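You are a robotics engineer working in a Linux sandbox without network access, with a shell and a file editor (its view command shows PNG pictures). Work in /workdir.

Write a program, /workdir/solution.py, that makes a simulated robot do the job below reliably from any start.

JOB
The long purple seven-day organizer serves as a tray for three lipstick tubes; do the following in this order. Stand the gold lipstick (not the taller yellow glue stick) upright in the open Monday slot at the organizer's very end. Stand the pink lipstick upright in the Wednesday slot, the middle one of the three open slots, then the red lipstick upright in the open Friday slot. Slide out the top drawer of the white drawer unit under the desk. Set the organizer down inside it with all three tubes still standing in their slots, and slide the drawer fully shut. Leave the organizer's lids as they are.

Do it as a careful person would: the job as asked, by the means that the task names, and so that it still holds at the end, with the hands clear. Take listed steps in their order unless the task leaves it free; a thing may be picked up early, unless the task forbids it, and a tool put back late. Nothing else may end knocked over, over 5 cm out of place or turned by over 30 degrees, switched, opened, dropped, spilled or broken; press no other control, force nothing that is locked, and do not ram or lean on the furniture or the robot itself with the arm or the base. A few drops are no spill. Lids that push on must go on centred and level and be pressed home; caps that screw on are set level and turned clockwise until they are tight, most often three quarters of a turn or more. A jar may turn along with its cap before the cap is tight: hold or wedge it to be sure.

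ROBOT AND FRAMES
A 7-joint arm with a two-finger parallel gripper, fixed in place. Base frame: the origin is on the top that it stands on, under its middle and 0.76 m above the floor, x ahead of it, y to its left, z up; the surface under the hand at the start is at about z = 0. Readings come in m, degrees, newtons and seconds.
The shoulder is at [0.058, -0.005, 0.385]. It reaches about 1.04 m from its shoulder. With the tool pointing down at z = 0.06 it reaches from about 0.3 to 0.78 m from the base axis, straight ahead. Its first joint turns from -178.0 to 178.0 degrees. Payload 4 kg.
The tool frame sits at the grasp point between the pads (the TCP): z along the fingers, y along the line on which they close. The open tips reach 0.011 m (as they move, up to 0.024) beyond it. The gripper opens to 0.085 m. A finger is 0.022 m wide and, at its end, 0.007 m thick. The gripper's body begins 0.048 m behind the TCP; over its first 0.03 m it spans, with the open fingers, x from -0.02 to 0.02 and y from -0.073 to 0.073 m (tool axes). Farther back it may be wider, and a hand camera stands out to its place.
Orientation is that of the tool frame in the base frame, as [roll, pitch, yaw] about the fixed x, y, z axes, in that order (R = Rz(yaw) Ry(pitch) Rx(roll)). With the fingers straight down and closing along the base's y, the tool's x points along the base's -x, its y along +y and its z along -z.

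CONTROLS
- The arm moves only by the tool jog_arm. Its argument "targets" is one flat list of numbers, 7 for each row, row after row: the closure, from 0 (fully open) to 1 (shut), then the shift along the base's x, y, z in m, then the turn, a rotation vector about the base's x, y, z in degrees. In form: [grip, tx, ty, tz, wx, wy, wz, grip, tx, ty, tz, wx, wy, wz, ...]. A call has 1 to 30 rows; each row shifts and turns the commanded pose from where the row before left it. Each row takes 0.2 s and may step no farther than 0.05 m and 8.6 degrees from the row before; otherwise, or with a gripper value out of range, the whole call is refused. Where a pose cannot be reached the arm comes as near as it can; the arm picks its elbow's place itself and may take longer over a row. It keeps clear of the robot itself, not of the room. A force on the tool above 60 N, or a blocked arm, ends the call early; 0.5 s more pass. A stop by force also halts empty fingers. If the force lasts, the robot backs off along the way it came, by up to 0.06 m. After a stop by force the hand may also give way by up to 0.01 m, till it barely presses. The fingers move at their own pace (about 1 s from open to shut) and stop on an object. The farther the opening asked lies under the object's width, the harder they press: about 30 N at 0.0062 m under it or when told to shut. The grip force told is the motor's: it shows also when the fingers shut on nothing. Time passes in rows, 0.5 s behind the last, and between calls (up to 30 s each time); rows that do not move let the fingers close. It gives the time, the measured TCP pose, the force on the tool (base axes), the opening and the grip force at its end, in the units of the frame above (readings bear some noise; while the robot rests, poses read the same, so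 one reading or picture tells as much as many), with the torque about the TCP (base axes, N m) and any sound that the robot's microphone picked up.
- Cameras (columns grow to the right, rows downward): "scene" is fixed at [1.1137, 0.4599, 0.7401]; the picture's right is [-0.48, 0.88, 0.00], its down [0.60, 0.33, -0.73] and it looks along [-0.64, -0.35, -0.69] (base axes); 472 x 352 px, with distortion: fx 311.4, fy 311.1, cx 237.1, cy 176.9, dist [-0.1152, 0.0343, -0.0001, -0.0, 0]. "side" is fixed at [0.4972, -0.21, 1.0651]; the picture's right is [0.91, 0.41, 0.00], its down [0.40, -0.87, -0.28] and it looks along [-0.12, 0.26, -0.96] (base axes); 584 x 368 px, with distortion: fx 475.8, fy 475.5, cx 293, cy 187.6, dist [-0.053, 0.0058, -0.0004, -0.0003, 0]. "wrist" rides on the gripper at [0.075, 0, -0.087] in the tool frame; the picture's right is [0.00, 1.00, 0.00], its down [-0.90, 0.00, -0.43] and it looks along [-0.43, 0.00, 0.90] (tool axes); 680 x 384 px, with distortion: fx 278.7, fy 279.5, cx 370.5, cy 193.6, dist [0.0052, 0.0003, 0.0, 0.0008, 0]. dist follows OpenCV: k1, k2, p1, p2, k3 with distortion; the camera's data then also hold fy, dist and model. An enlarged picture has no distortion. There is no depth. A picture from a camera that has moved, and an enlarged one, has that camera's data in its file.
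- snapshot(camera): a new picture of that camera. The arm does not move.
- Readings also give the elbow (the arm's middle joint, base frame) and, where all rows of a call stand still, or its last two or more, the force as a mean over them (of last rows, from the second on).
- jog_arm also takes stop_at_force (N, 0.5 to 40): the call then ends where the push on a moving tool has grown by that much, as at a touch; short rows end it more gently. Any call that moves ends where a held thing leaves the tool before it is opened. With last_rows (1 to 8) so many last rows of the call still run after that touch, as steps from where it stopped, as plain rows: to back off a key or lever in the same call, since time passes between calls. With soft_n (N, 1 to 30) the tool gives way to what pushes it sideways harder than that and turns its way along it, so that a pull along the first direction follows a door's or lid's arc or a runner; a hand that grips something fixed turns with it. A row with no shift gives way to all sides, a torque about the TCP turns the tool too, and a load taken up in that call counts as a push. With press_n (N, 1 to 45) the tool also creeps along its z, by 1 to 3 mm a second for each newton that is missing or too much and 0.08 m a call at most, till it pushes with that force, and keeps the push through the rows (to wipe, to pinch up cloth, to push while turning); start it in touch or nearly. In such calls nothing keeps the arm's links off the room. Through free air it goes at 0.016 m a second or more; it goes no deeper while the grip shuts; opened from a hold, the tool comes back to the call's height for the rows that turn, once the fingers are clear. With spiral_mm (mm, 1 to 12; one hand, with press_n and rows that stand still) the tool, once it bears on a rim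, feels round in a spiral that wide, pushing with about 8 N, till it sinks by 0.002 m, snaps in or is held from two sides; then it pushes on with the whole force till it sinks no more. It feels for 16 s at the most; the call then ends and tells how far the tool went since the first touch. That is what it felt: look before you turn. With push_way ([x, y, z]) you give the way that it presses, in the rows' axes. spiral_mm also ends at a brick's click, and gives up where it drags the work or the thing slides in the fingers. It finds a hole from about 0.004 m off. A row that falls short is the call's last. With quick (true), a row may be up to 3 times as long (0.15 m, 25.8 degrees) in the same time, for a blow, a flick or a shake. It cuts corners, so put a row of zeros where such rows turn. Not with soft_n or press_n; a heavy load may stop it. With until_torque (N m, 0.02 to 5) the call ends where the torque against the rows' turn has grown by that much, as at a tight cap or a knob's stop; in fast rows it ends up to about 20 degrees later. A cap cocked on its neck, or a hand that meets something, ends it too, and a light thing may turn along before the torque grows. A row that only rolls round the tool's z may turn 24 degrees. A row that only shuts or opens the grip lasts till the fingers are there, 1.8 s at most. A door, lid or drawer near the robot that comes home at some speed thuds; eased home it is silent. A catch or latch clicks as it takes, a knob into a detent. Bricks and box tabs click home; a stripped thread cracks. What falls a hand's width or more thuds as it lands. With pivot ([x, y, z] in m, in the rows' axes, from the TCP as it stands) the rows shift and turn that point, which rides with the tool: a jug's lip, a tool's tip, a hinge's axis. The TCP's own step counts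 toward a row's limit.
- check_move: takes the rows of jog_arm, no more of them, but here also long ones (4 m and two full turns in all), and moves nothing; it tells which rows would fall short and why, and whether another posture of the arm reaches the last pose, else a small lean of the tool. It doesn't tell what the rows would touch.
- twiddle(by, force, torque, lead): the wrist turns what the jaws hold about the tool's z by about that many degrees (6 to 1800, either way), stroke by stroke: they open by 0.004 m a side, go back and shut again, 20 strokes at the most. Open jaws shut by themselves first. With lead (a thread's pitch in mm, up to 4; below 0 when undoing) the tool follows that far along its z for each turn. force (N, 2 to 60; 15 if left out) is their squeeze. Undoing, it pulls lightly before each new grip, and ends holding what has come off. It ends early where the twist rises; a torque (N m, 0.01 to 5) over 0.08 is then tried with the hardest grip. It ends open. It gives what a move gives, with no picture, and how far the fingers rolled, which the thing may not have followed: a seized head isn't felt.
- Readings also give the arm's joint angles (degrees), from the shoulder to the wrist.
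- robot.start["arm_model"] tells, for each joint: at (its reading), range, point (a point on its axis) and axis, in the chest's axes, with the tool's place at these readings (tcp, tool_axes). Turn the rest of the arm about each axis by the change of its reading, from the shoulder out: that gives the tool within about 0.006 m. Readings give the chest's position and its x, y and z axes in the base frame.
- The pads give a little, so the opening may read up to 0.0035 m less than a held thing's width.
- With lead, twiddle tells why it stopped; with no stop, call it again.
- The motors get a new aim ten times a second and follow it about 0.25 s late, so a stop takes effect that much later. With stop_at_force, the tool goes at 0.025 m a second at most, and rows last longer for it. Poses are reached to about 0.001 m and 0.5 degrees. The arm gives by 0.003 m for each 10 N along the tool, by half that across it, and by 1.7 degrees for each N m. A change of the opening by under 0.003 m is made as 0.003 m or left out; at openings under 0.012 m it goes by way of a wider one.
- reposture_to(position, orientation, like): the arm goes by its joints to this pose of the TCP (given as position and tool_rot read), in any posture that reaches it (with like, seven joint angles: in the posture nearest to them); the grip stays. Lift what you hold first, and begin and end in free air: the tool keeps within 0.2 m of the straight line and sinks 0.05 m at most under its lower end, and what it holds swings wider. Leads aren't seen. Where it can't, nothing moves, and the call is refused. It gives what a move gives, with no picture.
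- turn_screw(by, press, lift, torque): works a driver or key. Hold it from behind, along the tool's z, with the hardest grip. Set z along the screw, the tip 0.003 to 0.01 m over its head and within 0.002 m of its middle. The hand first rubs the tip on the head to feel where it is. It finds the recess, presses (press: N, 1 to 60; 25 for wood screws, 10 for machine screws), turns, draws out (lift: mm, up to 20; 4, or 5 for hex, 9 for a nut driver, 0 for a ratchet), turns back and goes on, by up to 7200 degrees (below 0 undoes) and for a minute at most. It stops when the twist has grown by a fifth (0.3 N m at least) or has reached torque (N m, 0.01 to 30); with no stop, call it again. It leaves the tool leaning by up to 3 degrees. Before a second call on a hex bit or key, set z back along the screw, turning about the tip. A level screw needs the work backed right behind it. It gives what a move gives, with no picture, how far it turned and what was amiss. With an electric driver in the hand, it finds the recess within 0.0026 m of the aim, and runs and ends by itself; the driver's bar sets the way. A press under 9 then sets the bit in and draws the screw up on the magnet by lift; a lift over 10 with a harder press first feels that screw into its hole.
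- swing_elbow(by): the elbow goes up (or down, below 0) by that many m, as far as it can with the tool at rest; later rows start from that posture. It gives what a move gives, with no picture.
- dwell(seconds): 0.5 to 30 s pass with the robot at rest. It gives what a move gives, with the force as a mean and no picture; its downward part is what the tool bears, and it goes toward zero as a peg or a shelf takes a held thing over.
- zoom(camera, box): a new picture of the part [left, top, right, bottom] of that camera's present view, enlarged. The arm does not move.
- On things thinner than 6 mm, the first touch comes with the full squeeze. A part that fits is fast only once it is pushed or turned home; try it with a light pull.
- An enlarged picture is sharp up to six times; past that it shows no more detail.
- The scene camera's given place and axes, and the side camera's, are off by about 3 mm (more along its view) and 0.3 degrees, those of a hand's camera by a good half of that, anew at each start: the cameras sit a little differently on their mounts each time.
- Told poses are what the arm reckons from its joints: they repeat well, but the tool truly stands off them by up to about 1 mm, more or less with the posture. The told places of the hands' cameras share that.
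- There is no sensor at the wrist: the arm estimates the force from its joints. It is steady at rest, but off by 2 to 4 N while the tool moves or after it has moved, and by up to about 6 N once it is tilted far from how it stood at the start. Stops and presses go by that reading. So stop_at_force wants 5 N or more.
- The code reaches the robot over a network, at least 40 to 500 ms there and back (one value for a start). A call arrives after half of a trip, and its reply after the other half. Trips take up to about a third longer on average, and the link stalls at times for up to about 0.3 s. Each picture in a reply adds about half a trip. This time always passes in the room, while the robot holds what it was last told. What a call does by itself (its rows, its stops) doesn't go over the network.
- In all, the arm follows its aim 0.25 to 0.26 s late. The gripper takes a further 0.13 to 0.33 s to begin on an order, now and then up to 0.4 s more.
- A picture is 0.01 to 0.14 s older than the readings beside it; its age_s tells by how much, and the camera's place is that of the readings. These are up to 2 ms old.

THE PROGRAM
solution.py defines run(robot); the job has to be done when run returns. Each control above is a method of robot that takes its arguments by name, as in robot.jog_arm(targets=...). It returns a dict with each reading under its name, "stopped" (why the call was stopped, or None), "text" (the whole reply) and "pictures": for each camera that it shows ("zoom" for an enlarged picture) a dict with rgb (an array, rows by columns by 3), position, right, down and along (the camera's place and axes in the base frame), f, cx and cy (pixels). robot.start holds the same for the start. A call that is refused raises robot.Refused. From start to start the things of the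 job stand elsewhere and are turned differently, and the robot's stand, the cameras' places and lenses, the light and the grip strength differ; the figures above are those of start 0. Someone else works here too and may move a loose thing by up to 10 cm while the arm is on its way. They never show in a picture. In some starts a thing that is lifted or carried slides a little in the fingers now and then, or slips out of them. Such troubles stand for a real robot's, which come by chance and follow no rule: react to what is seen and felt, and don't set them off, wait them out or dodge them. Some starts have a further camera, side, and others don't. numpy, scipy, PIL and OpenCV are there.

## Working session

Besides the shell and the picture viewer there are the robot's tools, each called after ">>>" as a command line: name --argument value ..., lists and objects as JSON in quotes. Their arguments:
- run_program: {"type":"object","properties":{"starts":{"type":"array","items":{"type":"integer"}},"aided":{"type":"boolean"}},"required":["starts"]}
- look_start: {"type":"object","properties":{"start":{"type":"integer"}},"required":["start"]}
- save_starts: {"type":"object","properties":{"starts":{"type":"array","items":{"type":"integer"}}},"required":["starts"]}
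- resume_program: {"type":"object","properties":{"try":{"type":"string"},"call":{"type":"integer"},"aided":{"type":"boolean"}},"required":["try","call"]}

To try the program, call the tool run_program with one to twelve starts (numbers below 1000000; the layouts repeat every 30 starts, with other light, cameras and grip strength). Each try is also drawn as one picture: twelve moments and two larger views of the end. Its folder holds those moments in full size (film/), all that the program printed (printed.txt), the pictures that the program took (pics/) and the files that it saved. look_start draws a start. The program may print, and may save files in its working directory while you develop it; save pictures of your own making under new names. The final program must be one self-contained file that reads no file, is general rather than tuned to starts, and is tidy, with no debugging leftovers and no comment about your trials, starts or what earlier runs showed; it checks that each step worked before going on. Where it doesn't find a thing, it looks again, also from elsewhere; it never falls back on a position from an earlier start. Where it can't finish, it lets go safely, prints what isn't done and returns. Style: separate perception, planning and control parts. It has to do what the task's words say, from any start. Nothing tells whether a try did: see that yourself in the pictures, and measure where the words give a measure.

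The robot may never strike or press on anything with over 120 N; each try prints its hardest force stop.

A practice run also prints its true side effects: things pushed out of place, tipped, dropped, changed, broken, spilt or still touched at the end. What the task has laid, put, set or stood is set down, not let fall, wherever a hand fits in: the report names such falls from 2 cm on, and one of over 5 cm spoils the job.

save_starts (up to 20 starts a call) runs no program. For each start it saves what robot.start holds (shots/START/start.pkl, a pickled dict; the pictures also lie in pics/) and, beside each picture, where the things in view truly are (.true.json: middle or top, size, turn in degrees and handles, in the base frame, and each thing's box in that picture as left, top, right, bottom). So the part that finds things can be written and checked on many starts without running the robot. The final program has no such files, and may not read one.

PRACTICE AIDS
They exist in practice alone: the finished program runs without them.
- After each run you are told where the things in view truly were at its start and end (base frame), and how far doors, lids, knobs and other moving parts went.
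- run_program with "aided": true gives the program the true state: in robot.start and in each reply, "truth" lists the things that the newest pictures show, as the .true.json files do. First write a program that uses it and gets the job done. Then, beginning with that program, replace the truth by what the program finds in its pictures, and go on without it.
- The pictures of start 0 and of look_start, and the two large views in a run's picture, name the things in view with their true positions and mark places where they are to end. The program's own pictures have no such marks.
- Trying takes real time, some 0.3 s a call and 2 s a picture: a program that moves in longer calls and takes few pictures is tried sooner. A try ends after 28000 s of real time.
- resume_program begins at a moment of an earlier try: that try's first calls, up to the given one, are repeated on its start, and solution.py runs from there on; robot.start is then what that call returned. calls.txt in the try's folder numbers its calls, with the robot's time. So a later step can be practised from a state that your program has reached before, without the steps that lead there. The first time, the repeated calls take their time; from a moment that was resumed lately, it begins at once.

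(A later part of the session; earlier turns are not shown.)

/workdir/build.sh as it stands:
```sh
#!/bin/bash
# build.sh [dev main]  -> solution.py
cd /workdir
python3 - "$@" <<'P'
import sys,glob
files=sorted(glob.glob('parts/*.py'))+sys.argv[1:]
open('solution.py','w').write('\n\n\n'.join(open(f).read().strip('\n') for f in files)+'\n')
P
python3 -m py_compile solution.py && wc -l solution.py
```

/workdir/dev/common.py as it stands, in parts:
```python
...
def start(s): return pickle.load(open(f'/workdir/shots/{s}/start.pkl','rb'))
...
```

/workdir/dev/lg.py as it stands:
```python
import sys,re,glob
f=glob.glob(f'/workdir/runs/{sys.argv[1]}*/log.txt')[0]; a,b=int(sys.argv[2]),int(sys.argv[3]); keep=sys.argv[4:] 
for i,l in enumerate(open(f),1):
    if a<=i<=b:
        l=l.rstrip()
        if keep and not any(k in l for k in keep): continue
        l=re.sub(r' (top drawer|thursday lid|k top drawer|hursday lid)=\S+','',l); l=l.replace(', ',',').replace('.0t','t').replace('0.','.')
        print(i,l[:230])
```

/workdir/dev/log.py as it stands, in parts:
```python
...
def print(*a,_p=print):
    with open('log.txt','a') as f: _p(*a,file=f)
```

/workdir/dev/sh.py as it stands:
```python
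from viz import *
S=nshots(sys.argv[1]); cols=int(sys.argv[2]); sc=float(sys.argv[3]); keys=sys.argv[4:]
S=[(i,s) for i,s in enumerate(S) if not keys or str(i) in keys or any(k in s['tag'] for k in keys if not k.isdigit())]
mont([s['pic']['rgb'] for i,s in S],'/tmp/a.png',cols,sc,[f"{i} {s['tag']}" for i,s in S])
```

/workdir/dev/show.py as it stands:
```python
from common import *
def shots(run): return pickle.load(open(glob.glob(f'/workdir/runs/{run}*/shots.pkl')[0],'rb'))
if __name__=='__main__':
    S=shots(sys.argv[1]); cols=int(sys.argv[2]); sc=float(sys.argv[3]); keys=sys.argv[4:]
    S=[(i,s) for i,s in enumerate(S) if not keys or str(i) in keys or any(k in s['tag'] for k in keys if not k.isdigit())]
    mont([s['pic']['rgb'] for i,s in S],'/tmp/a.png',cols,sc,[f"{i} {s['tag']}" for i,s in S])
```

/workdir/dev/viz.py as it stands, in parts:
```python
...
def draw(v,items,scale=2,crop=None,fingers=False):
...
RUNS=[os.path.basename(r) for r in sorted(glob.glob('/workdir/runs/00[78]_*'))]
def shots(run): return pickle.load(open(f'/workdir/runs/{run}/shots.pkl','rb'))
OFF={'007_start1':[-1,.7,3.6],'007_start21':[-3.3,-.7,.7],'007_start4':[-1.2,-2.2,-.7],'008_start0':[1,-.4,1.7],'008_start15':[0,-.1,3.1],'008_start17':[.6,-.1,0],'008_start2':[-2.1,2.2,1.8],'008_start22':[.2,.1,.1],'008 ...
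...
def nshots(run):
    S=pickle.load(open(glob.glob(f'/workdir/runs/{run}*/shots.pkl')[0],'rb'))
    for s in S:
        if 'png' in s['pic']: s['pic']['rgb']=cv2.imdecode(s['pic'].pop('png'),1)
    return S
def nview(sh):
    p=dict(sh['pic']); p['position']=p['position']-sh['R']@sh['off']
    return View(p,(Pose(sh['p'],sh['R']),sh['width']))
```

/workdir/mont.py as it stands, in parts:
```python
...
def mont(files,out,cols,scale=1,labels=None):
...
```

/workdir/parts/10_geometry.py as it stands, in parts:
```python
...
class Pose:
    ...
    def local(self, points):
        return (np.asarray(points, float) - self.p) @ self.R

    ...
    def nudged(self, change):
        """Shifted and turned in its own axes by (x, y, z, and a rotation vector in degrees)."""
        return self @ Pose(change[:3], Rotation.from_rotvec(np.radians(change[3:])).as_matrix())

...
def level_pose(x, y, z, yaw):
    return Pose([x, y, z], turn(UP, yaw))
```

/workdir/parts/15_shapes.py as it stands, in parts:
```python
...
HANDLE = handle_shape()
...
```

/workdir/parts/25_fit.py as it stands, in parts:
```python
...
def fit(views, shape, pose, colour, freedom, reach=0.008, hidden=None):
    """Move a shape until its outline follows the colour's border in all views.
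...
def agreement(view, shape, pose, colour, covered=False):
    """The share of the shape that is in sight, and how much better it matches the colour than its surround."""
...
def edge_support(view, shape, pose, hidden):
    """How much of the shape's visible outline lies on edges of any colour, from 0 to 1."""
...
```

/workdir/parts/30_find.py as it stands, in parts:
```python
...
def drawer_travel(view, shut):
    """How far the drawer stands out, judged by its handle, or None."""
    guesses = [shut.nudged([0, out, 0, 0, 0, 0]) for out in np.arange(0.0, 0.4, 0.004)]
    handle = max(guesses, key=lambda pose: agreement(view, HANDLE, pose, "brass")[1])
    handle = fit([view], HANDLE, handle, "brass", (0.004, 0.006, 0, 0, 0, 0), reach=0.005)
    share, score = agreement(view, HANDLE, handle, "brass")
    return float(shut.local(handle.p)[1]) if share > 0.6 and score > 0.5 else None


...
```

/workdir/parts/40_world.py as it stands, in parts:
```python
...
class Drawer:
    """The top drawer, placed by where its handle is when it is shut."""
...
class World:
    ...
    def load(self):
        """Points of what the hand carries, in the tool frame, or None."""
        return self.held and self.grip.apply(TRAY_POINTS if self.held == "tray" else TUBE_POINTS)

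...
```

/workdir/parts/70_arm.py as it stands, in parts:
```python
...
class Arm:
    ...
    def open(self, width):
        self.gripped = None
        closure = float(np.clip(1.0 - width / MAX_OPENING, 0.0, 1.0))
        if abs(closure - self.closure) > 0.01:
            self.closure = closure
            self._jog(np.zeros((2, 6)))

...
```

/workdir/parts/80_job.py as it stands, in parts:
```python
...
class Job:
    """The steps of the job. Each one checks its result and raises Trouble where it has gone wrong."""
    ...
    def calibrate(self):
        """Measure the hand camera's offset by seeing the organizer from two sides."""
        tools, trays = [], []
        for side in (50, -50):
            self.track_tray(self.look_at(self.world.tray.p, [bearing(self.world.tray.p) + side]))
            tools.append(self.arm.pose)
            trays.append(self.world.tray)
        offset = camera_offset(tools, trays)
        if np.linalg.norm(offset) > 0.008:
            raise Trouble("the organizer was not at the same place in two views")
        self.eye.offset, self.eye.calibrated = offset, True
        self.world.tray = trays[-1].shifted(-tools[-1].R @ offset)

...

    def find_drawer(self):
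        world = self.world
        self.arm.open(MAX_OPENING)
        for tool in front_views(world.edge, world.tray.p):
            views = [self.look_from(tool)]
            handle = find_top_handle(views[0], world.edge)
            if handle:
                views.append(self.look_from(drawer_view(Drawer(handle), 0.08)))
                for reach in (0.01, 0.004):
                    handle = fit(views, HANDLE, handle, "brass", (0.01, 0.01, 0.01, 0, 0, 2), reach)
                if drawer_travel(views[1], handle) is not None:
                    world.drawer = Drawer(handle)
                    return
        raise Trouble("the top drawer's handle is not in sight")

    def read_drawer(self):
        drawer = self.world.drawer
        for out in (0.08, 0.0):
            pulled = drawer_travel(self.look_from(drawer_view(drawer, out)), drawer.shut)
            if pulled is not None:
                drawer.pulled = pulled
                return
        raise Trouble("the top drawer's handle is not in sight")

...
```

```bash
cd /workdir/dev && cat > t17.py <<'E'
from viz import *
import re
# margins of the handle finder on all logged read_drawer pictures
for r in sorted(glob.glob('/workdir/runs/0[12][0-9]_*/shots.pkl')):
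    run=r.split('/')[-2]
    try: L=open(r.replace('shots.pkl','log.txt')).read()
    except Exception: continue
    m=re.search(r'find_top_handle +\(\[(.*?)\] y(\S+)',L)
    if not m: continue
    S=nshots(run+'/') if False else pickle.load(open(r,'rb'))
    for s in S:
        if 'png' in s['pic']: s['pic']['rgb']=cv2.imdecode(s['pic'].pop('png'),1)
    shut=level_pose(*(np.array(eval(m.group(1)))*1e-3),float(m.group(2)))
    fd=[nview(s) for s in S if s['tag'].startswith('find_drawer')][-2:]
    if len(fd)<2: continue
    o=f"{run} first {agreement(fd[0],HANDLE,shut,'brass')[1]:.2f}/{edge_support(fd[0],HANDLE,shut,fd[0].fingers):.2f} |"
    for reach in (0.01,0.004): shut=fit(fd,HANDLE,shut,'brass',(0.01,0.01,0.01,0,0,2),reach)
    for s in S:
        if s['tag'].startswith('read_drawer'):
            v=nview(s)
            G=[shut.nudged([0,out,0,0,0,0]) for out in np.arange(0,0.4,0.004)]
            sc=np.array([agreement(v,HANDLE,g,'brass')[1] for g in G]); k=np.argmax(sc)
            h=fit([v],HANDLE,G[k],'brass',(0.004,0.006,0,0,0,0),reach=0.005)
            es=np.array([edge_support(v,HANDLE,g,v.fingers) if agreement(v,HANDLE,g,'brass')[0]>0.6 else 0 for g in G[::2]])
            far=np.abs(np.arange(len(G))-k)>4
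            o+=f" {shut.local(h.p)[1]*1e3:.0f}:{agreement(v,HANDLE,h,'brass')[1]:.2f}({sc[far].max():.2f})e{edge_support(v,HANDLE,h,v.fingers):.2f}({es[far[::2]].max():.2f})"
    print(o.replace('0.','.').replace('_start','_'),flush=True)
E
python3 t17.py
```

```text
012_21 first .81/1.00 | 144:.85(.10)e1.00(.45) 299:.89(.08)e1.00(.41) 299:.86(.07)e1.00(.43) 299:.89(.08)e.99(.43) 300:.86(.08)e.99(.44) 300:.88(.06)e.99(.41) 300:.87(.07)e1.00(.43) 299:.87(.08)e.99(.43) 299:.87(.07)e.99(.42) 300:.87(.07)e1.00(.42) 299:.87(.07)e.99(.43) 300:.87(.07)e1.00(.42)
012_3 first .90/1.00 | 146:.79(.12)e1.00(.43) 301:.80(.07)e.99(.40) 135:.79(.11)e.99(.46) 0:.94(.08)e1.00(.44)
012_6 first .90/1.00 | 145:.84(.13)e1.00(.42) 299:.85(.09)e1.00(.46) 135:.82(.11)e1.00(.46) -0:.96(.07)e1.00(.48)
016_21 first .81/1.00 | 146:.86(.13)e1.00(.40) 298:.89(.09)e.99(.39) 135:.83(.11)e1.00(.46) -0:.92(.06)e1.00(.46)
016_31 first .92/1.00 | 146:.81(.12)e1.00(.47) 300:.81(.07)e1.00(.39) 135:.83(.12)e1.00(.46) -0:.97(.06)e1.00(.55)
016_38 first .81/1.00 | 145:.84(.12)e1.00(.42) 299:.88(.07)e.99(.47) 134:.83(.11)e1.00(.42) 0:.93(.07)e1.00(.48)
016_45 first .89/1.00 | 146:.82(.11)e1.00(.45) 299:.80(.08)e1.00(.37) 135:.81(.10)e1.00(.43) -0:.96(.08)e1.00(.55)
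018_1 first .87/1.00 | 145:.83(.14)e1.00(.40) 300:.83(.07)e1.00(.39) 135:.81(.12)e1.00(.44) -0:.95(.08)e1.00(.45)
018_2 first .82/1.00 | 145:.83(.14)e1.00(.34) 299:.85(.08)e.99(.47) 135:.82(.11)e.99(.45) 0:.92(.07)e1.00(.49)
018_9 first .95/1.00 | 144:.76(.13)e1.00(.45) 295:.51(.09)e.93(.42) 137:.59(.11)e.97(.45) 0:.96(.09)e1.00(.56)
019_10 first .76/1.00 | 144:.82(.11)e1.00(.40) 299:.89(.08)e.99(.36) 299:.86(.07)e.99(.38) 134:.84(.11)e.99(.40) 0:.90(.08)e1.00(.46)
019_3 first .89/1.00 | 145:.79(.11)e1.00(.39) 300:.77(.07)e.99(.38) 296:.44(.07)e.93(.44) 299:.77(.12)e.99(.85) 301:.76(.07)e1.00(.37) 135:.79(.11)e.99(.44) -0:.91(.08)e1.00(.45)
020_1033 first .77/1.00 | 145:.83(.13)e1.00(.38) 300:.85(.08)e.99(.42) 134:.83(.10)e1.00(.42) -0:.90(.07)e1.00(.54)
020_2045 first .90/1.00 | 146:.87(.13)e1.00(.47) 300:.91(.07)e1.00(.43) 134:.88(.10)e1.00(.42) -0:.95(.06)e1.00(.48)
020_3066 first .80/1.00 | 145:.85(.14)e1.00(.38) 300:.90(.07)e.99(.43) 135:.85(.11)e1.00(.39) -0:.92(.06)e1.00(.43)
020_4117 first .90/1.00 | 145:.83(.12)e1.00(.45) 300:.85(.07)e1.00(.48) 134:.83(.10)e1.00(.48) 0:.92(.08)e1.00(.50)
020_5229 first .85/1.00 | 145:.85(.12)e1.00(.41) 300:.88(.07)e1.00(.47) 135:.86(.10)e1.00(.45) 1:.95(.05)e1.00(.45)
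020_6340 first .81/1.00 | 144:.83(.11)e1.00(.45) 300:.86(.07)e.99(.39) 135:.83(.11)e1.00(.45) -0:.93(.06)e1.00(.50)
020_7451 first .90/1.00 | 143:.62(.13)e1.00(.43) 298:.45(.11)e.91(.47) 304:.75(.17)e.99(.81) 133:.76(.13)e.99(.37) -0:.94(.07)e1.00(.44)
020_8562 first .76/1.00 | 146:.84(.12)e1.00(.39) 301:.84(.07)e.99(.40) 135:.82(.11)e1.00(.41) -0:.92(.07)e1.00(.47)
```

```bash
cd /workdir/dev && cat > t18.py <<'E'
from viz import *
import re
for r in sorted(glob.glob('/workdir/runs/0[12][06789]_*/shots.pkl')):
    run=r.split('/')[-2]
    try: L=open(r.replace('shots.pkl','log.txt')).read()
    except Exception: continue
    m=re.search(r'find_top_handle +\(\[(.*?)\] y(\S+)',L)
    if not m: continue
    S=pickle.load(open(r,'rb'))
    for s in S:
        if 'png' in s['pic']: s['pic']['rgb']=cv2.imdecode(s['pic'].pop('png'),1)
    shut=level_pose(*(np.array(eval(m.group(1)))*1e-3),float(m.group(2)))
    fd=[nview(s) for s in S if s['tag'].startswith('find_drawer')][-2:]
    o=f"{run} {(shut.p*1e3).round(1)} {shut.yaw:.1f}"
    for reach in (0.01,0.004): shut=fit(fd,HANDLE,shut,'brass',(0.01,0.01,0.01,0,0,2),reach)
    print(o,'->',(shut.p*1e3).round(1),f'{shut.yaw:.1f}',(S[-1]['off']*1e3).round(1))
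E
python3 t18.py
```

```text
016_start21 [ 368.3  571.8 -137.1] 45.1 -> [ 367.9  571.7 -137.2] 45.0 [-1.8 -0.7  0.4]
016_start31 [ 764.7  143.9 -137.3] -0.2 -> [ 765.4  142.5 -139.2] -0.1 [-1.5 -1.7  2.9]
016_start38 [ 715.5  144.6 -138.9] 0.3 -> [ 715.3  144.3 -138.7] 0.3 [-0.5  0.8 -0.4]
016_start45 [ 715.5  144.  -135.8] 0.2 -> [ 715.2  142.8 -138.3] 0.2 [-0.7 -1.4 -0.9]
018_start1 [ 765.1  144.5 -137. ] -0.4 -> [ 765.1  143.4 -138.3] -0.1 [-0.8  0.7  3.9]
018_start2 [ 715.7  144.4 -137.6] 0.0 -> [ 715.6  144.  -137.8] 0.0 [-2.2  1.8  1.9]
018_start9 [ 714.2  144.1 -136.6] 0.2 -> [ 714.1  144.6 -136.1] 0.1 [-1.8 -0.6  0. ]
019_start10 [ 665.3  144.  -138.4] 0.1 -> [ 665.1  144.  -138.4] 0.0 [ 0.9 -0.3 -0.2]
019_start3 [ 666.  145. -136.] -0.1 -> [ 663.8  146.6 -133. ] 0.0 [-0.3  0.4 -1.9]
020_start1033 [ 714.2  142.5 -139.2] 0.1 -> [ 713.5  143.2 -138.3] -0.1 [-0.2 -0.7  0.8]
020_start2045 [ 764.4  144.6 -136.1] 0.1 -> [ 764.8  143.6 -137.7] 0.1 [-1.6  0.1  0.9]
020_start3066 [ 765.1  144.5 -138.7] 0.0 -> [ 765.1  144.5 -138.5] -0.1 [ 1.9  1.1 -4.9]
020_start4117 [ 715.4  144.6 -135.1] -0.3 -> [ 714.4  145.8 -133.4] -0.1 [ 0.4  2.2 -0.7]
020_start5229 [ 716.   145.9 -136.2] 0.0 -> [ 716.   144.5 -138. ] -0.0 [-3.1 -0.5  1.9]
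020_start6340 [ 663.8  144.4 -137.5] -0.1 -> [ 663.9  144.5 -137.6] -0.2 [-0.7 -0.8  1.6]
020_start7451 [ 715.8  145.2 -138.1] 0.2 -> [ 716.7  143.1 -140.7] 0.1 [-2.   0.4  5.9]
020_start8562 [ 665.6  144.2 -139.8] 0.0 -> [ 665.5  144.8 -137.7] 0.2 [-0.3 -0.1  2.8]
```

```bash
cd /workdir/dev && cat > t19.py <<'E'
from viz import *
ims=[]
for run,idx,shut in (('020_start7451',None,level_pose(.7167,.1431,-.1407,.1)),('018_start9',None,level_pose(.7141,.1446,-.1361,.1))):
    S=nshots(run)
    for i,s in enumerate(S):
        if s['tag'].startswith('read_drawer'):
            v=nview(s)
            G=[shut.nudged([0,out,0,0,0,0]) for out in np.arange(0,0.4,0.004)]
            g=max(G,key=lambda g:agreement(v,HANDLE,g,'brass')[1])
            h=fit([v],HANDLE,g,'brass',(0.004,0.006,0,0,0,0),reach=0.005)
            h2=fit([v],HANDLE,h,'brass',(0.01,0.01,0.01,0,0,3),reach=0.005)
            print(run,i,(shut.local(h.p)*1e3).round(1),(shut.local(h2.p)*1e3).round(1),round(h2.yaw,1),agreement(v,HANDLE,h,'brass')[1].round(2),agreement(v,HANDLE,h2,'brass')[1].round(2),s['pic'].get('age_s'),s['p'].round(4))
            if len(ims)<8: ims.append(draw(v,[(HANDLE,h,(0,255,255))],3,(h.p,200,440)))
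mont(ims,'/tmp/a.png',8,1)
E
python3 t19.py
```

```text
020_start7451 28 [ -0.1 142.8   0. ] [ -0.6 143.5   4.8] -1.9 0.62 0.6 0.044 [0.5752 0.3688 0.0258]
020_start7451 29 [  1.6 298.    0. ] [ -1.1 299.5   4.8] -0.1 0.45 0.49 0.025 [0.5748 0.523  0.0266]
020_start7451 30 [  0.5 303.8   0. ] [ -0.7 303.9   4. ] 0.1 0.75 0.74 0.032 [0.5744 0.4437 0.026 ]
020_start7451 37 [  0.1 133.3   0. ] [ -1.  134.6   4.1] -0.0 0.76 0.79 0.03 [0.5752 0.3569 0.026 ]
020_start7451 38 [ 0.2 -0.2  0. ] [-0.9  0.9  3.9] -0.0 0.94 0.97 0.054 [0.5749 0.2228 0.0262]
018_start9 34 [  0.4 143.6   0. ] [  1.5 141.9  -0.5] -2.2 0.76 0.68 0.037 [0.5724 0.3681 0.0305]
018_start9 35 [  0.6 295.2   0. ] [  0.6 295.1  -0.2] 0.2 0.51 0.51 0.02 [0.572  0.5239 0.0309]
018_start9 41 [  0.5 136.5   0. ] [  1.7 135.5  -0.8] -2.1 0.59 0.57 0.04 [0.5725 0.3587 0.0299]
018_start9 42 [0.1 0.  0. ] [ 0.3 -0.1 -0.5] 0.2 0.98 0.98 0.025 [0.5725 0.2211 0.0319]
```

View /tmp/a.png

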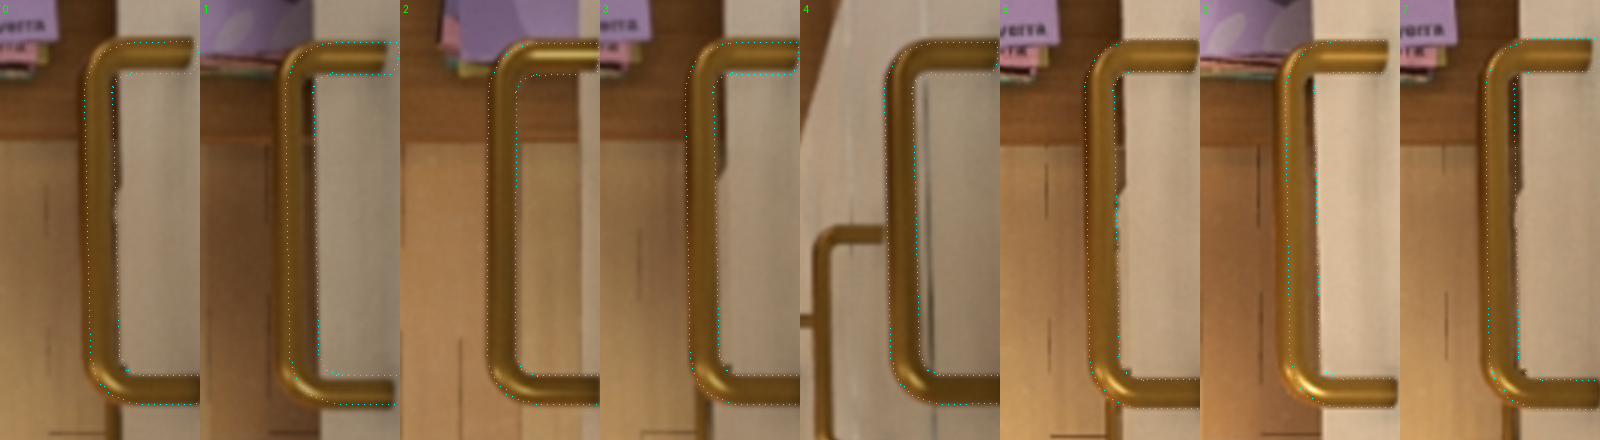

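```bash
cd /workdir && python3 - <<'E'
import re
def sub(f,a,b):
    s=open(f).read(); assert s.count(a)==1,(f,a,s.count(a)); open(f,'w').write(s.replace(a,b))
sub('parts/30_find.py','if share > 0.6 and score > 0.5 else None','if share > 0.6 and score > 0.3 else None')
sub('parts/80_job.py','if np.linalg.norm(offset) > 0.008:','if np.any(np.abs(offset) > [0.007, 0.006, 0.012]):')
E
for r in 008_start3 008_start8; do echo $r; cat runs/$r/printed.txt | tail -5 | cut -c1-200; wc -l runs/$r/calls.txt; tail -32 runs/$r/calls.txt | cut -c1-110; done
```

```text
008_start3
136 runs/008_start3/calls.txt
105 140.0 s snapshot
106 142.1 s jog_arm
107 145.1 s jog_arm
108 145.2 s snapshot
109 146.7 s jog_arm
110 146.8 s snapshot
111 148.2 s jog_arm
112 150.1 s jog_arm
113 150.2 s snapshot
114 152.2 s jog_arm
115 152.3 s snapshot
116 154.8 s jog_arm
117 156.6 s jog_arm
118 156.7 s snapshot
119 161.0 s jog_arm
120 161.8 s jog_arm
121 163.4 s jog_arm
122 165.0 s jog_arm
123 166.6 s jog_arm
124 169.0 s jog_arm
125 170.6 s jog_arm
126 170.7 s snapshot
127 174.1 s jog_arm
128 175.9 s jog_arm
129 179.9 s jog_arm
130 181.8 s jog_arm
131 182.6 s jog_arm
132 184.2 s jog_arm
133 186.0 s jog_arm
134 187.7 s jog_arm
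135 187.8 s snapshot
136 187.9 s snapshot
008_start8
135 runs/008_start8/calls.txt
104 147.6 s snapshot
105 149.2 s jog_arm
106 152.0 s jog_arm
107 152.1 s snapshot
108 153.7 s jog_arm
109 153.9 s snapshot
110 155.4 s jog_arm
111 157.2 s jog_arm
112 157.4 s snapshot
113 159.5 s jog_arm
114 159.6 s snapshot
115 162.1 s jog_arm
116 163.8 s jog_arm
117 163.9 s snapshot
118 168.3 s jog_arm
119 169.1 s jog_arm
120 170.6 s jog_arm
121 172.2 s jog_arm
122 173.9 s jog_arm
123 176.3 s jog_arm
124 177.9 s jog_arm
125 178.1 s snapshot
126 181.5 s jog_arm
127 183.3 s jog_arm
128 187.3 s jog_arm
129 189.3 s jog_arm
130 190.2 s jog_arm
131 191.6 s jog_arm
132 193.5 s jog_arm
133 195.2 s jog_arm
134 195.3 s snapshot
135 195.5 s snapshot
```

```bash
cd /workdir && cat > dev/seed.py <<'E'
_oi=Job.__init__
def _init(self,r):
    _oi(self,r); w=self.world
    w.drawer=Drawer(level_pose(SEED_X,0.1442,-0.138,0.0)); w.drawer.pulled=0.3
    w.edge=level_pose(0.6,0.1557,0,0)
    w.tray=level_pose(SEED_X-0.1,0.27,w.drawer.floor,0)
    r.start['pictures']={'wrist':None,'scene':None,'side':None}
Job.__init__=_init
E
echo "SEED_X=0.715" > dev/seedx.py; ./build.sh dev/seedx.py dev/seed.py dev/wrap.py
```

```text
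1760 solution.py
```

>>> resume_program --try "008_start8" --call 135 --aided true

```text
start 8: the program ran to its end; ended at 610 s after 197 calls; force stops 0; side effects: none; picture: runs/021_start8/film.png
truly, at the start (base frame, m): lipstick middle [0.44, -0.05, 0.033], turned 0.0 degrees; pill organizer Monday cell top [0.519, 0.097, 0.004], turned -82.0 degrees; lipstick middle [0.6, -0.06, 0.033], turned 0.0 degrees; pill organizer Wednesday cell top [0.528, 0.036, 0.004], turned -82.0 degrees; lipstick middle [0.42, 0.04, 0.033], turned 0.0 degrees; pill organizer Friday cell top [0.538, -0.026, 0.004], turned -82.0 degrees; desk top drawer middle [0.715, -0.13, -0.171], slid to 0.0 (shut 0.0, open 0.447); pill organizer middle [0.533, 0.005, 0.01], turned -82.0 degrees; lipstick cap middle [0.42, 0.04, 0.052], turned 0.0 degrees
truly, at the end (base frame, m): desk top drawer middle [0.715, -0.13, -0.171], slid to -0.0 (shut 0.0, open 0.447); crumpled paper middle [0.869, 0.076, 0.023], turned 40.0 degrees; eraser middle [0.82, 0.01, 0.006], turned -150.0 degrees; crumpled paper middle [0.95, 0.08, 0.023], turned 0.0 degrees; blank coaster middle [0.67, -0.14, 0.003], turned 0.0 degrees; whiteboard eraser middle [0.91, -0.03, 0.015], turned 170.0 degrees
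truly, parts that move: desk top drawer slides from 0 (shut) to 447 (open) mm: 0 at the start, 0 to 309.7 on the way, -0 at the end; pill organizer wednesday lid turns from 0 (shut) to 125 (open) degrees: 125 at the start, 125 to 125 on the way, 125 at the end; pill organizer monday lid turns from 0 (shut) to 125 (open) degrees: 125 at the start, 125 to 125 on the way, 125 at the end; pill organizer friday lid turns from 0 (shut) to 125 (open) degrees: 125 at the start, 124.3 to 125 on the way, 124.3 at the end; pill organizer tuesday lid turns from 0 (shut) to 125 (open) degrees: -0 at the start, -0 to -0 on the way, -0 at the end; pill organizer thursday lid turns from 0 (shut) to 125 (open) degrees: -0 at the start, -0 to 14.4 on the way, 14.4 at the end; pill organizer saturday lid turns from 0 (shut) to 125 (open) degrees: -0 at the start, -0 to -0 on the way, -0 at the end; badge press lever turns from 0 (shut) to 21 (open) degrees: -0 at the start, -0 to -0 on the way, -0 at the end
Trouble: not all of the things are in sight
Trouble: the organizer is not where it was
Trouble: the organizer is not where it was
Trouble: the organizer is not where it was
Trouble: the organizer is not where it was
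Trouble: the organizer is not where it was
Trouble: the organizer is not where it was
Trouble: the organizer is not where it was
Trouble: the organizer is not where it was
Trouble: the organizer is not where it was
Trouble: the organizer is not where it was
Not done: standing the gold tube in its slot, standing the pink tube in its slot, standing the red tube in its slot, shutting the drawer on it.
```

```bash
cd /workdir/dev && python3 - <<'E'
from viz import *
S=shots('008_start8')
for i,s in list(enumerate(S))[-14:]:
    print(i,s.get('tag'),s['p'].round(3),round(s['width'],3),[(t['name'][-12:],t.get('now')) for t in s['truth'] if 'thursday' in t['name'] or 'top drawer' in t['name']])
E
sed -n 92,104p ../runs/008_start8/calls.txt
```

```text
37 org grip [0.531 0.004 0.025] 0.046 [('k top drawer', 0.3097), ('thursday lid', -0.0)]
38 org lift [0.53  0.004 0.055] 0.046 [('k top drawer', 0.3097), ('thursday lid', -0.0)]
39 org liftz [0.53  0.004 0.055] 0.046 [('k top drawer', 0.3097), ('thursday lid', -0.0)]
40 org carry [0.615 0.265 0.053] 0.046 [('k top drawer', 0.3097), ('thursday lid', -0.0)]
41 org low [ 0.616  0.266 -0.14 ] 0.045 [('k top drawer', 0.3097), ('thursday lid', 2.0)]
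42 org set [ 0.616  0.266 -0.178] 0.045 [('k top drawer', 0.3097), ('thursday lid', 2.0)]
43 org placed [ 0.616  0.264 -0.08 ] 0.066 [('k top drawer', 0.3097), ('thursday lid', 14.4)]
44 org placed high [0.615 0.265 0.041] 0.066 [('k top drawer', 0.3097), ('thursday lid', 14.4)]
45 rimhigh [0.585 0.439 0.054] 0.045 [('k top drawer', 0.3097), ('thursday lid', 14.4)]
46 rim [ 0.584  0.408 -0.026] 0.045 [('k top drawer', 0.3097), ('thursday lid', 14.4)]
47 rimshut [ 0.585  0.408 -0.066] 0.025 [('k top drawer', 0.3097), ('thursday lid', 14.4)]
48 prehandle [ 0.664  0.304 -0.093] 0.03 [('k top drawer', 0.1162), ('thursday lid', 14.4)]
49 end [0.623 0.167 0.036] 0.03 [('k top drawer', -0.0), ('thursday lid', 14.4)]
50 end [0.623 0.167 0.036] 0.03 [('k top drawer', -0.0), ('thursday lid', 14.4)]
92 129.2 s jog_arm
93 129.4 s snapshot
94 131.7 s jog_arm
95 131.8 s snapshot
96 133.8 s jog_arm
97 133.9 s snapshot
98 134.2 s zoom
99 139.1 s jog_arm
100 139.2 s snapshot
101 143.2 s jog_arm
102 143.3 s snapshot
103 147.4 s jog_arm
104 147.6 s snapshot
```

>>> resume_program --try "008_start8" --call 109 --aided true

```text
start 8: the program ran to its end; ended at 615 s after 234 calls; force stops 0; side effects: none; picture: runs/022_start8/film.png
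truly, at the start (base frame, m): lipstick middle [0.44, -0.05, 0.033], turned 0.0 degrees; pill organizer Monday cell top [0.519, 0.097, 0.004], turned -82.0 degrees; lipstick middle [0.6, -0.06, 0.033], turned 0.0 degrees; pill organizer Wednesday cell top [0.528, 0.036, 0.004], turned -82.0 degrees; lipstick middle [0.42, 0.04, 0.033], turned 0.0 degrees; pill organizer Friday cell top [0.538, -0.026, 0.004], turned -82.0 degrees; desk top drawer middle [0.715, -0.13, -0.171], slid to 0.0 (shut 0.0, open 0.447); pill organizer middle [0.533, 0.005, 0.01], turned -82.0 degrees; lipstick cap middle [0.42, 0.04, 0.052], turned 0.0 degrees
truly, at the end (base frame, m): pill organizer Monday cell top [0.712, 0.262, -0.202], turned 180.0 degrees; pill organizer Wednesday cell top [0.65, 0.262, -0.202], turned 180.0 degrees; lipstick middle [0.586, 0.262, -0.169], turned 179.0 degrees; pill organizer Friday cell top [0.588, 0.263, -0.202], turned 180.0 degrees; desk top drawer middle [0.715, 0.179, -0.171], slid to 0.3097 (shut 0.0, open 0.447); pill organizer middle [0.619, 0.262, -0.196], turned 180.0 degrees; desk pedestal drawer1 top [0.715, 0.117, -0.206], turned 180.0 degrees; lipstick cap middle [0.586, 0.262, -0.151], turned 179.0 degrees; lipstick cap middle [0.649, 0.26, -0.151], turned 180.0 degrees; lipstick cap middle [0.71, 0.26, -0.151], turned 179.0 degrees; pill organizer friday lid middle [0.587, 0.229, -0.167], turned to 124.3 degrees (shut 0.0, open 125.0); pill organizer wednesday lid middle [0.649, 0.228, -0.167], turned to 125.0 degrees (shut 0.0, open 125.0); glue stick cap middle [0.495, 0.134, -0.13], turned 178.0 degrees; pill organizer thursday lid middle [0.619, 0.264, -0.179], turned to 14.4 degrees (shut 0.0, open 125.0); pill organizer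 monday lid middle [0.711, 0.228, -0.167], turned to 125.0 degrees (shut 0.0, open 125.0); pill organizer saturday lid middle [0.557, 0.266, -0.184], turned to -0.0 degrees (shut 0.0, open 125.0)
truly, parts that move: desk top drawer slides from 0 (shut) to 447 (open) mm: 0 at the start, 0 to 309.7 on the way, 309.7 at the end; pill organizer wednesday lid turns from 0 (shut) to 125 (open) degrees: 125 at the start, 125 to 125 on the way, 125 at the end; pill organizer monday lid turns from 0 (shut) to 125 (open) degrees: 125 at the start, 125 to 125 on the way, 125 at the end; pill organizer friday lid turns from 0 (shut) to 125 (open) degrees: 125 at the start, 124.3 to 125 on the way, 124.3 at the end; pill organizer tuesday lid turns from 0 (shut) to 125 (open) degrees: -0 at the start, -0 to -0 on the way, -0 at the end; pill organizer thursday lid turns from 0 (shut) to 125 (open) degrees: -0 at the start, -0 to 14.4 on the way, 14.4 at the end; pill organizer saturday lid turns from 0 (shut) to 125 (open) degrees: -0 at the start, -0 to -0 on the way, -0 at the end; badge press lever turns from 0 (shut) to 21 (open) degrees: -0 at the start, -0 to -0 on the way, -0 at the end
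Trouble: the organizer was not at the same place in two views
Trouble: the organizer was not at the same place in two views
Trouble: the organizer was not at the same place in two views
Trouble: the organizer was not at the same place in two views
Trouble: the organizer was not at the same place in two views
Trouble: the organizer was not at the same place in two views
Trouble: the organizer was not at the same place in two views
Trouble: the organizer was not at the same place in two views
Trouble: the organizer was not at the same place in two views
Trouble: the organizer was not at the same place in two views
Trouble: the organizer was not at the same place in two views
Not done: shutting the drawer on it.
```

```bash
cd /workdir && sed -i 's/^    r.start\[/    self.eye.calibrated=True; self.eye.offset=np.array([-1.2,-1,.6])*1e-3\n    r.start[/' dev/seed.py && ./build.sh dev/seedx.py dev/seed.py dev/wrap.py
```

```text
1761 solution.py
```

>>> resume_program --try "008_start8" --call 109 --aided true

```text
start 8: the program ran to its end; ended at 507 s after 189 calls; force stops 0; side effects: none; picture: runs/023_start8/film.png
truly, at the start (base frame, m): lipstick middle [0.44, -0.05, 0.033], turned 0.0 degrees; pill organizer Monday cell top [0.519, 0.097, 0.004], turned -82.0 degrees; lipstick middle [0.6, -0.06, 0.033], turned 0.0 degrees; pill organizer Wednesday cell top [0.528, 0.036, 0.004], turned -82.0 degrees; lipstick middle [0.42, 0.04, 0.033], turned 0.0 degrees; pill organizer Friday cell top [0.538, -0.026, 0.004], turned -82.0 degrees; desk top drawer middle [0.715, -0.13, -0.171], slid to 0.0 (shut 0.0, open 0.447); pill organizer middle [0.533, 0.005, 0.01], turned -82.0 degrees; lipstick cap middle [0.42, 0.04, 0.052], turned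 0.0 degrees
truly, at the end (base frame, m): lipstick middle [0.712, -0.052, -0.169], turned 179.0 degrees; lipstick middle [0.652, -0.05, -0.169], turned -166.0 degrees; desk top drawer middle [0.715, -0.13, -0.171], slid to 0.0 (shut 0.0, open 0.447); pill organizer middle [0.621, -0.048, -0.196], turned 179.0 degrees; eraser middle [0.82, 0.01, 0.006], turned -150.0 degrees; lipstick cap middle [0.589, -0.05, -0.151], turned 43.0 degrees; crumpled paper middle [0.869, 0.076, 0.023], turned 40.0 degrees; lipstick cap middle [0.652, -0.05, -0.151], turned -166.0 degrees; pill organizer saturday lid middle [0.559, -0.044, -0.184], turned to -0.0 degrees (shut 0.0, open 125.0); pill organizer thursday lid middle [0.621, -0.046, -0.18], turned to 10.3 degrees (shut 0.0, open 125.0); pill organizer sunday lid middle [0.528, -0.044, -0.184], turned to -0.0 degrees (shut 0.0, open 125.0); lipstick cap middle [0.712, -0.052, -0.151], turned 179.0 degrees; pill organizer tuesday lid middle [0.683, -0.046, -0.184], turned to -0.0 degrees (shut 0.0, open 125.0); pill organizer friday lid middle [0.589, -0.082, -0.167], turned to 124.3 degrees (shut 0.0, open 125.0); pill organizer wednesday lid middle [0.651, -0.083, -0.167], turned to 125.0 degrees (shut 0.0, open 125.0); blank coaster middle [0.67, -0.14, 0.003], turned 0.0 degrees
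truly, parts that move: desk top drawer slides from 0 (shut) to 447 (open) mm: 0 at the start, 0 to 309.7 on the way, 0 at the end; pill organizer friday lid turns from 0 (shut) to 125 (open) degrees: 124.3 at the start, 124.3 to 124.3 on the way, 124.3 at the end; pill organizer wednesday lid turns from 0 (shut) to 125 (open) degrees: 125 at the start, 125 to 125 on the way, 125 at the end; pill organizer thursday lid turns from 0 (shut) to 125 (open) degrees: 14.4 at the start, 10.3 to 14.4 on the way, 10.3 at the end; pill organizer monday lid turns from 0 (shut) to 125 (open) degrees: 125 at the start, 125 to 125 on the way, 125 at the end; pill organizer saturday lid turns from 0 (shut) to 125 (open) degrees: -0 at the start, -0 to -0 on the way, -0 at the end; seal embosser lever turns from 0 (shut) to 7 (open) degrees: -0 at the start, -0 to -0 on the way, -0 at the end; badge press lever turns from 0 (shut) to 21 (open) degrees: -0 at the start, -0 to -0 on the way, -0 at the end
Trouble: the gold tube is not where it was
Trouble: the hand did not get to [ 0.649  0.269 -0.13 ]: it fell short
The job is done.
```

```bash
cd /workdir && grep -n -E "lid_angle|tray_is_in_order [0-9]|find_tube|tube_in_slot|find_tray" runs/023_start8/log.txt | cut -c1-200; grep -o "thursday lid=.*" runs/023_start8/log.txt | uniq -c
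```

```text
12:    find_tray  ([618.3, 261.6, -204.0] y180.0 t0.0) 0.5s
13:    find_tube ['gold'] ([709.4, 260.4, -206.0] y0.0 t0.0) 1.2s
14:    find_tube ['pink'] ([648.0, 260.4, -206.0] y0.0 t0.0) 1.1s
15:    find_tube ['red'] ([585.3, 262.6, -206.0] y0.0 t0.0) 0.7s
31:    find_tube ['gold'] None 0.9s
44:    find_tray  ([618.2, 264.0, -206.3] y-179.8 t0.0) 1.8s
45:    tube_in_slot ['gold'] ([710.0, 262.3, -202.3] y-179.8 t0.0) 0.0s
61:    find_tray  ([618.4, 263.7, -205.7] y-179.7 t0.0) 1.4s
87:    find_tray  ([618.1, 263.7, -206.2] y-179.8 t0.0) 1.0s
88:    tube_in_slot ['gold'] ([709.8, 262.1, -202.2] y-179.8 t0.0) 0.0s
104:    find_tray  ([618.1, 263.5, -206.0] y-179.8 t0.0) 2.6s
108:    find_tray  ([618.1, 263.8, -205.7] y-179.5 t0.0) 1.4s
112:    find_tray  ([618.3, 262.6, -205.8] y179.8 t0.0) 1.8s
118:    find_tray  ([617.7, 262.8, -206.1] y179.9 t0.0) 3.1s
122:    find_tray  ([618.0, 263.6, -205.6] y179.5 t0.0) 1.7s
126:    find_tray  ([619.6, 263.5, -205.9] y179.5 t0.0) 2.4s
132:    find_tray  ([619.5, 260.5, -205.8] y179.5 t0.0) 3.0s
136:    find_tray  ([619.2, 261.1, -206.5] y179.4 t0.0) 0.5s
140:    find_tray  ([619.4, 260.8, -206.6] y179.3 t0.0) 0.6s
150:    find_tray  ([618.2, 261.8, -206.9] y179.4 t0.0) 1.6s
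151:    tube_in_slot ['gold'] ([709.9, 258.8, -202.9] y179.4 t0.0) 0.0s
152:    tube_in_slot ['pink'] ([649.8, 259.9, -202.9] y179.4 t0.0) 0.0s
168:    find_tray  ([618.2, 261.5, -206.7] y179.4 t0.0) 2.7s
172:    find_tray  ([618.3, 261.5, -207.2] y179.3 t0.0) 2.5s
176:    find_tray  ([618.6, 261.2, -206.9] y179.3 t0.0) 1.5s
186:    find_tray  ([618.1, 261.5, -206.9] y179.4 t0.0) 2.8s
187:    tube_in_slot ['gold'] ([709.8, 258.5, -202.9] y179.4 t0.0) 0.1s
188:    tube_in_slot ['pink'] ([649.8, 259.6, -202.9] y179.4 t0.0) 0.0s
189:    tube_in_slot ['red'] ([586.7, 259.7, -202.9] y179.4 t0.0) 0.0s
192:    find_tray  ([618.2, 261.4, -206.9] y179.4 t0.0) 3.1s
193:    tube_in_slot ['gold'] ([710.0, 258.4, -202.9] y179.4 t0.0) 0.0s
194:    tube_in_slot ['pink'] ([649.9, 259.4, -202.9] y179.4 t0.0) 0.0s
195:    tube_in_slot ['red'] ([586.9, 259.6, -202.9] y179.4 t0.0) 0.0s
196:    lid_angle  0.0000 0.0s
     27 thursday lid=14.4
      4 thursday lid=10.4
      1 thursday lid=10.3
```

```bash
cd /workdir/dev && python3 - <<'E'
from viz import *
S=shots('008_start3')
for i,s in list(enumerate(S))[-13:-6]:
    print(i,s.get('tag'),s['p'].round(3),round(s['width'],3),[(t['name'][-12:],t.get('now')) for t in s['truth'] if 'thursday' in t['name'] or 'top drawer' in t['name']])
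S=nshots('023_start8')
print([(i,s['tag']) for i,s in enumerate(S) if 'inspect' in s['tag']])
E
sed -n 96,112p ../runs/008_start3/calls.txt; python3 lg.py 023_start8 19 33 | cut -c1-150; python3 sh.py 023_start8 3 0.66 inspect
```

```text
38 org lift [0.572 0.043 0.055] 0.031 [('k top drawer', 0.308), ('thursday lid', 23.2)]
39 org liftz [0.572 0.043 0.055] 0.031 [('k top drawer', 0.308), ('thursday lid', 28.7)]
40 org carry [0.564 0.265 0.053] 0.003 [('k top drawer', 0.308), ('thursday lid', 0.5)]
41 org low [ 0.566  0.265 -0.066] 0.0 [('k top drawer', 0.308), ('thursday lid', -0.0)]
42 org set [ 0.566  0.265 -0.136] 0.0 [('k top drawer', 0.308), ('thursday lid', -0.0)]
43 org placed [ 0.566  0.265 -0.035] 0.066 [('k top drawer', 0.308), ('thursday lid', -0.0)]
44 org placed high [0.566 0.264 0.085] 0.066 [('k top drawer', 0.308), ('thursday lid', -0.0)]
[(3, 'look_at<inspect_tube'), (4, 'inspect_tube<survey'), (5, 'look_at<inspect_tube'), (6, 'inspect_tube<survey'), (8, 'look_at<inspect_tray'), (15, 'look_at<inspect_tray'), (28, 'look_at<inspect_tray'), (35, 'look_at<inspect_tray'), (36, 'look_at<inspect_tray')]
96 125.3 s snapshot
97 127.1 s jog_arm
98 127.2 s snapshot
99 127.4 s zoom
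100 131.5 s jog_arm
101 131.6 s snapshot
102 134.1 s jog_arm
103 134.2 s snapshot
104 139.9 s jog_arm
105 140.0 s snapshot
106 142.1 s jog_arm
107 145.1 s jog_arm
108 145.2 s snapshot
109 146.7 s jog_arm
110 146.8 s snapshot
111 148.2 s jog_arm
112 150.1 s jog_arm
19     unreachable ([709.5,25.4,-45.5] y9.2 t18.0)
20     unreachable ([703.0,252.7,-5.5] y5.2 t18.0)
21     unreachable ([706.0,251.0,-5.5] y7.2 t18.0)
22     unreachable ([709.5,25.4,-5.5] y9.2 t18.0)
23 180 look_at<inspect_tube 11 [.6902,.2039,.3419] [-180,-14,70] F [-3,0,-1] w .0205 0 [8,48,-12,48,-4,77,56]
24 183 look_at<inspect_tube 12 [.6896,.2045,-.0218] [180,-15,70] F [1,-1,1] w .0205 0 [7,74,-11,64,-3,34,63]
25   PIC 3  TRUE lips[.649,.26,-.169]y180t0 lips[.586,.262,-.169]y179t0 pill[.619,.262,-.196]y180t0
26   PIC 4  TRUE lips[.649,.26,-.169]y180t0 lips[.586,.262,-.169]y179t0 pill[.619,.262,-.196]y180t0
27 187 look_at<inspect_tube 13 [.6987,.2615,-.021] [180,0,-10] F [-1,0,-1] w .0205 0 [27,82,19,38,-21,62,-24]
28 188 look_at<inspect_tube 2 [.7,.262,-.0463] [-180,0,-10] F [0,0,1] w .0205 0 [27,85,18,36,-21,61,-24]
29   PIC 5  TRUE lips[.71,.26,-.169]y179t0 lips[.649,.26,-.169]y180t0 lips[.586,.262,-.169]y179t0 pill[.619,.262,-.196]y180t0
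30   PIC 6  TRUE lips[.71,.26,-.169]y179t0 lips[.649,.26,-.169]y180t0 lips[.586,.262,-.169]y179t0 pill[.619,.262,-.196]y180t0
31     find_tube ['gold'] None .9s
32 ## Trouble: the gold tube is not where it was
33 196 let_go<recover 20 [.6999,.2617,.161] [-180,0,-10] F [0,1,-1] w .0205 0 [28,67,21,39,-20,76,-24]
```

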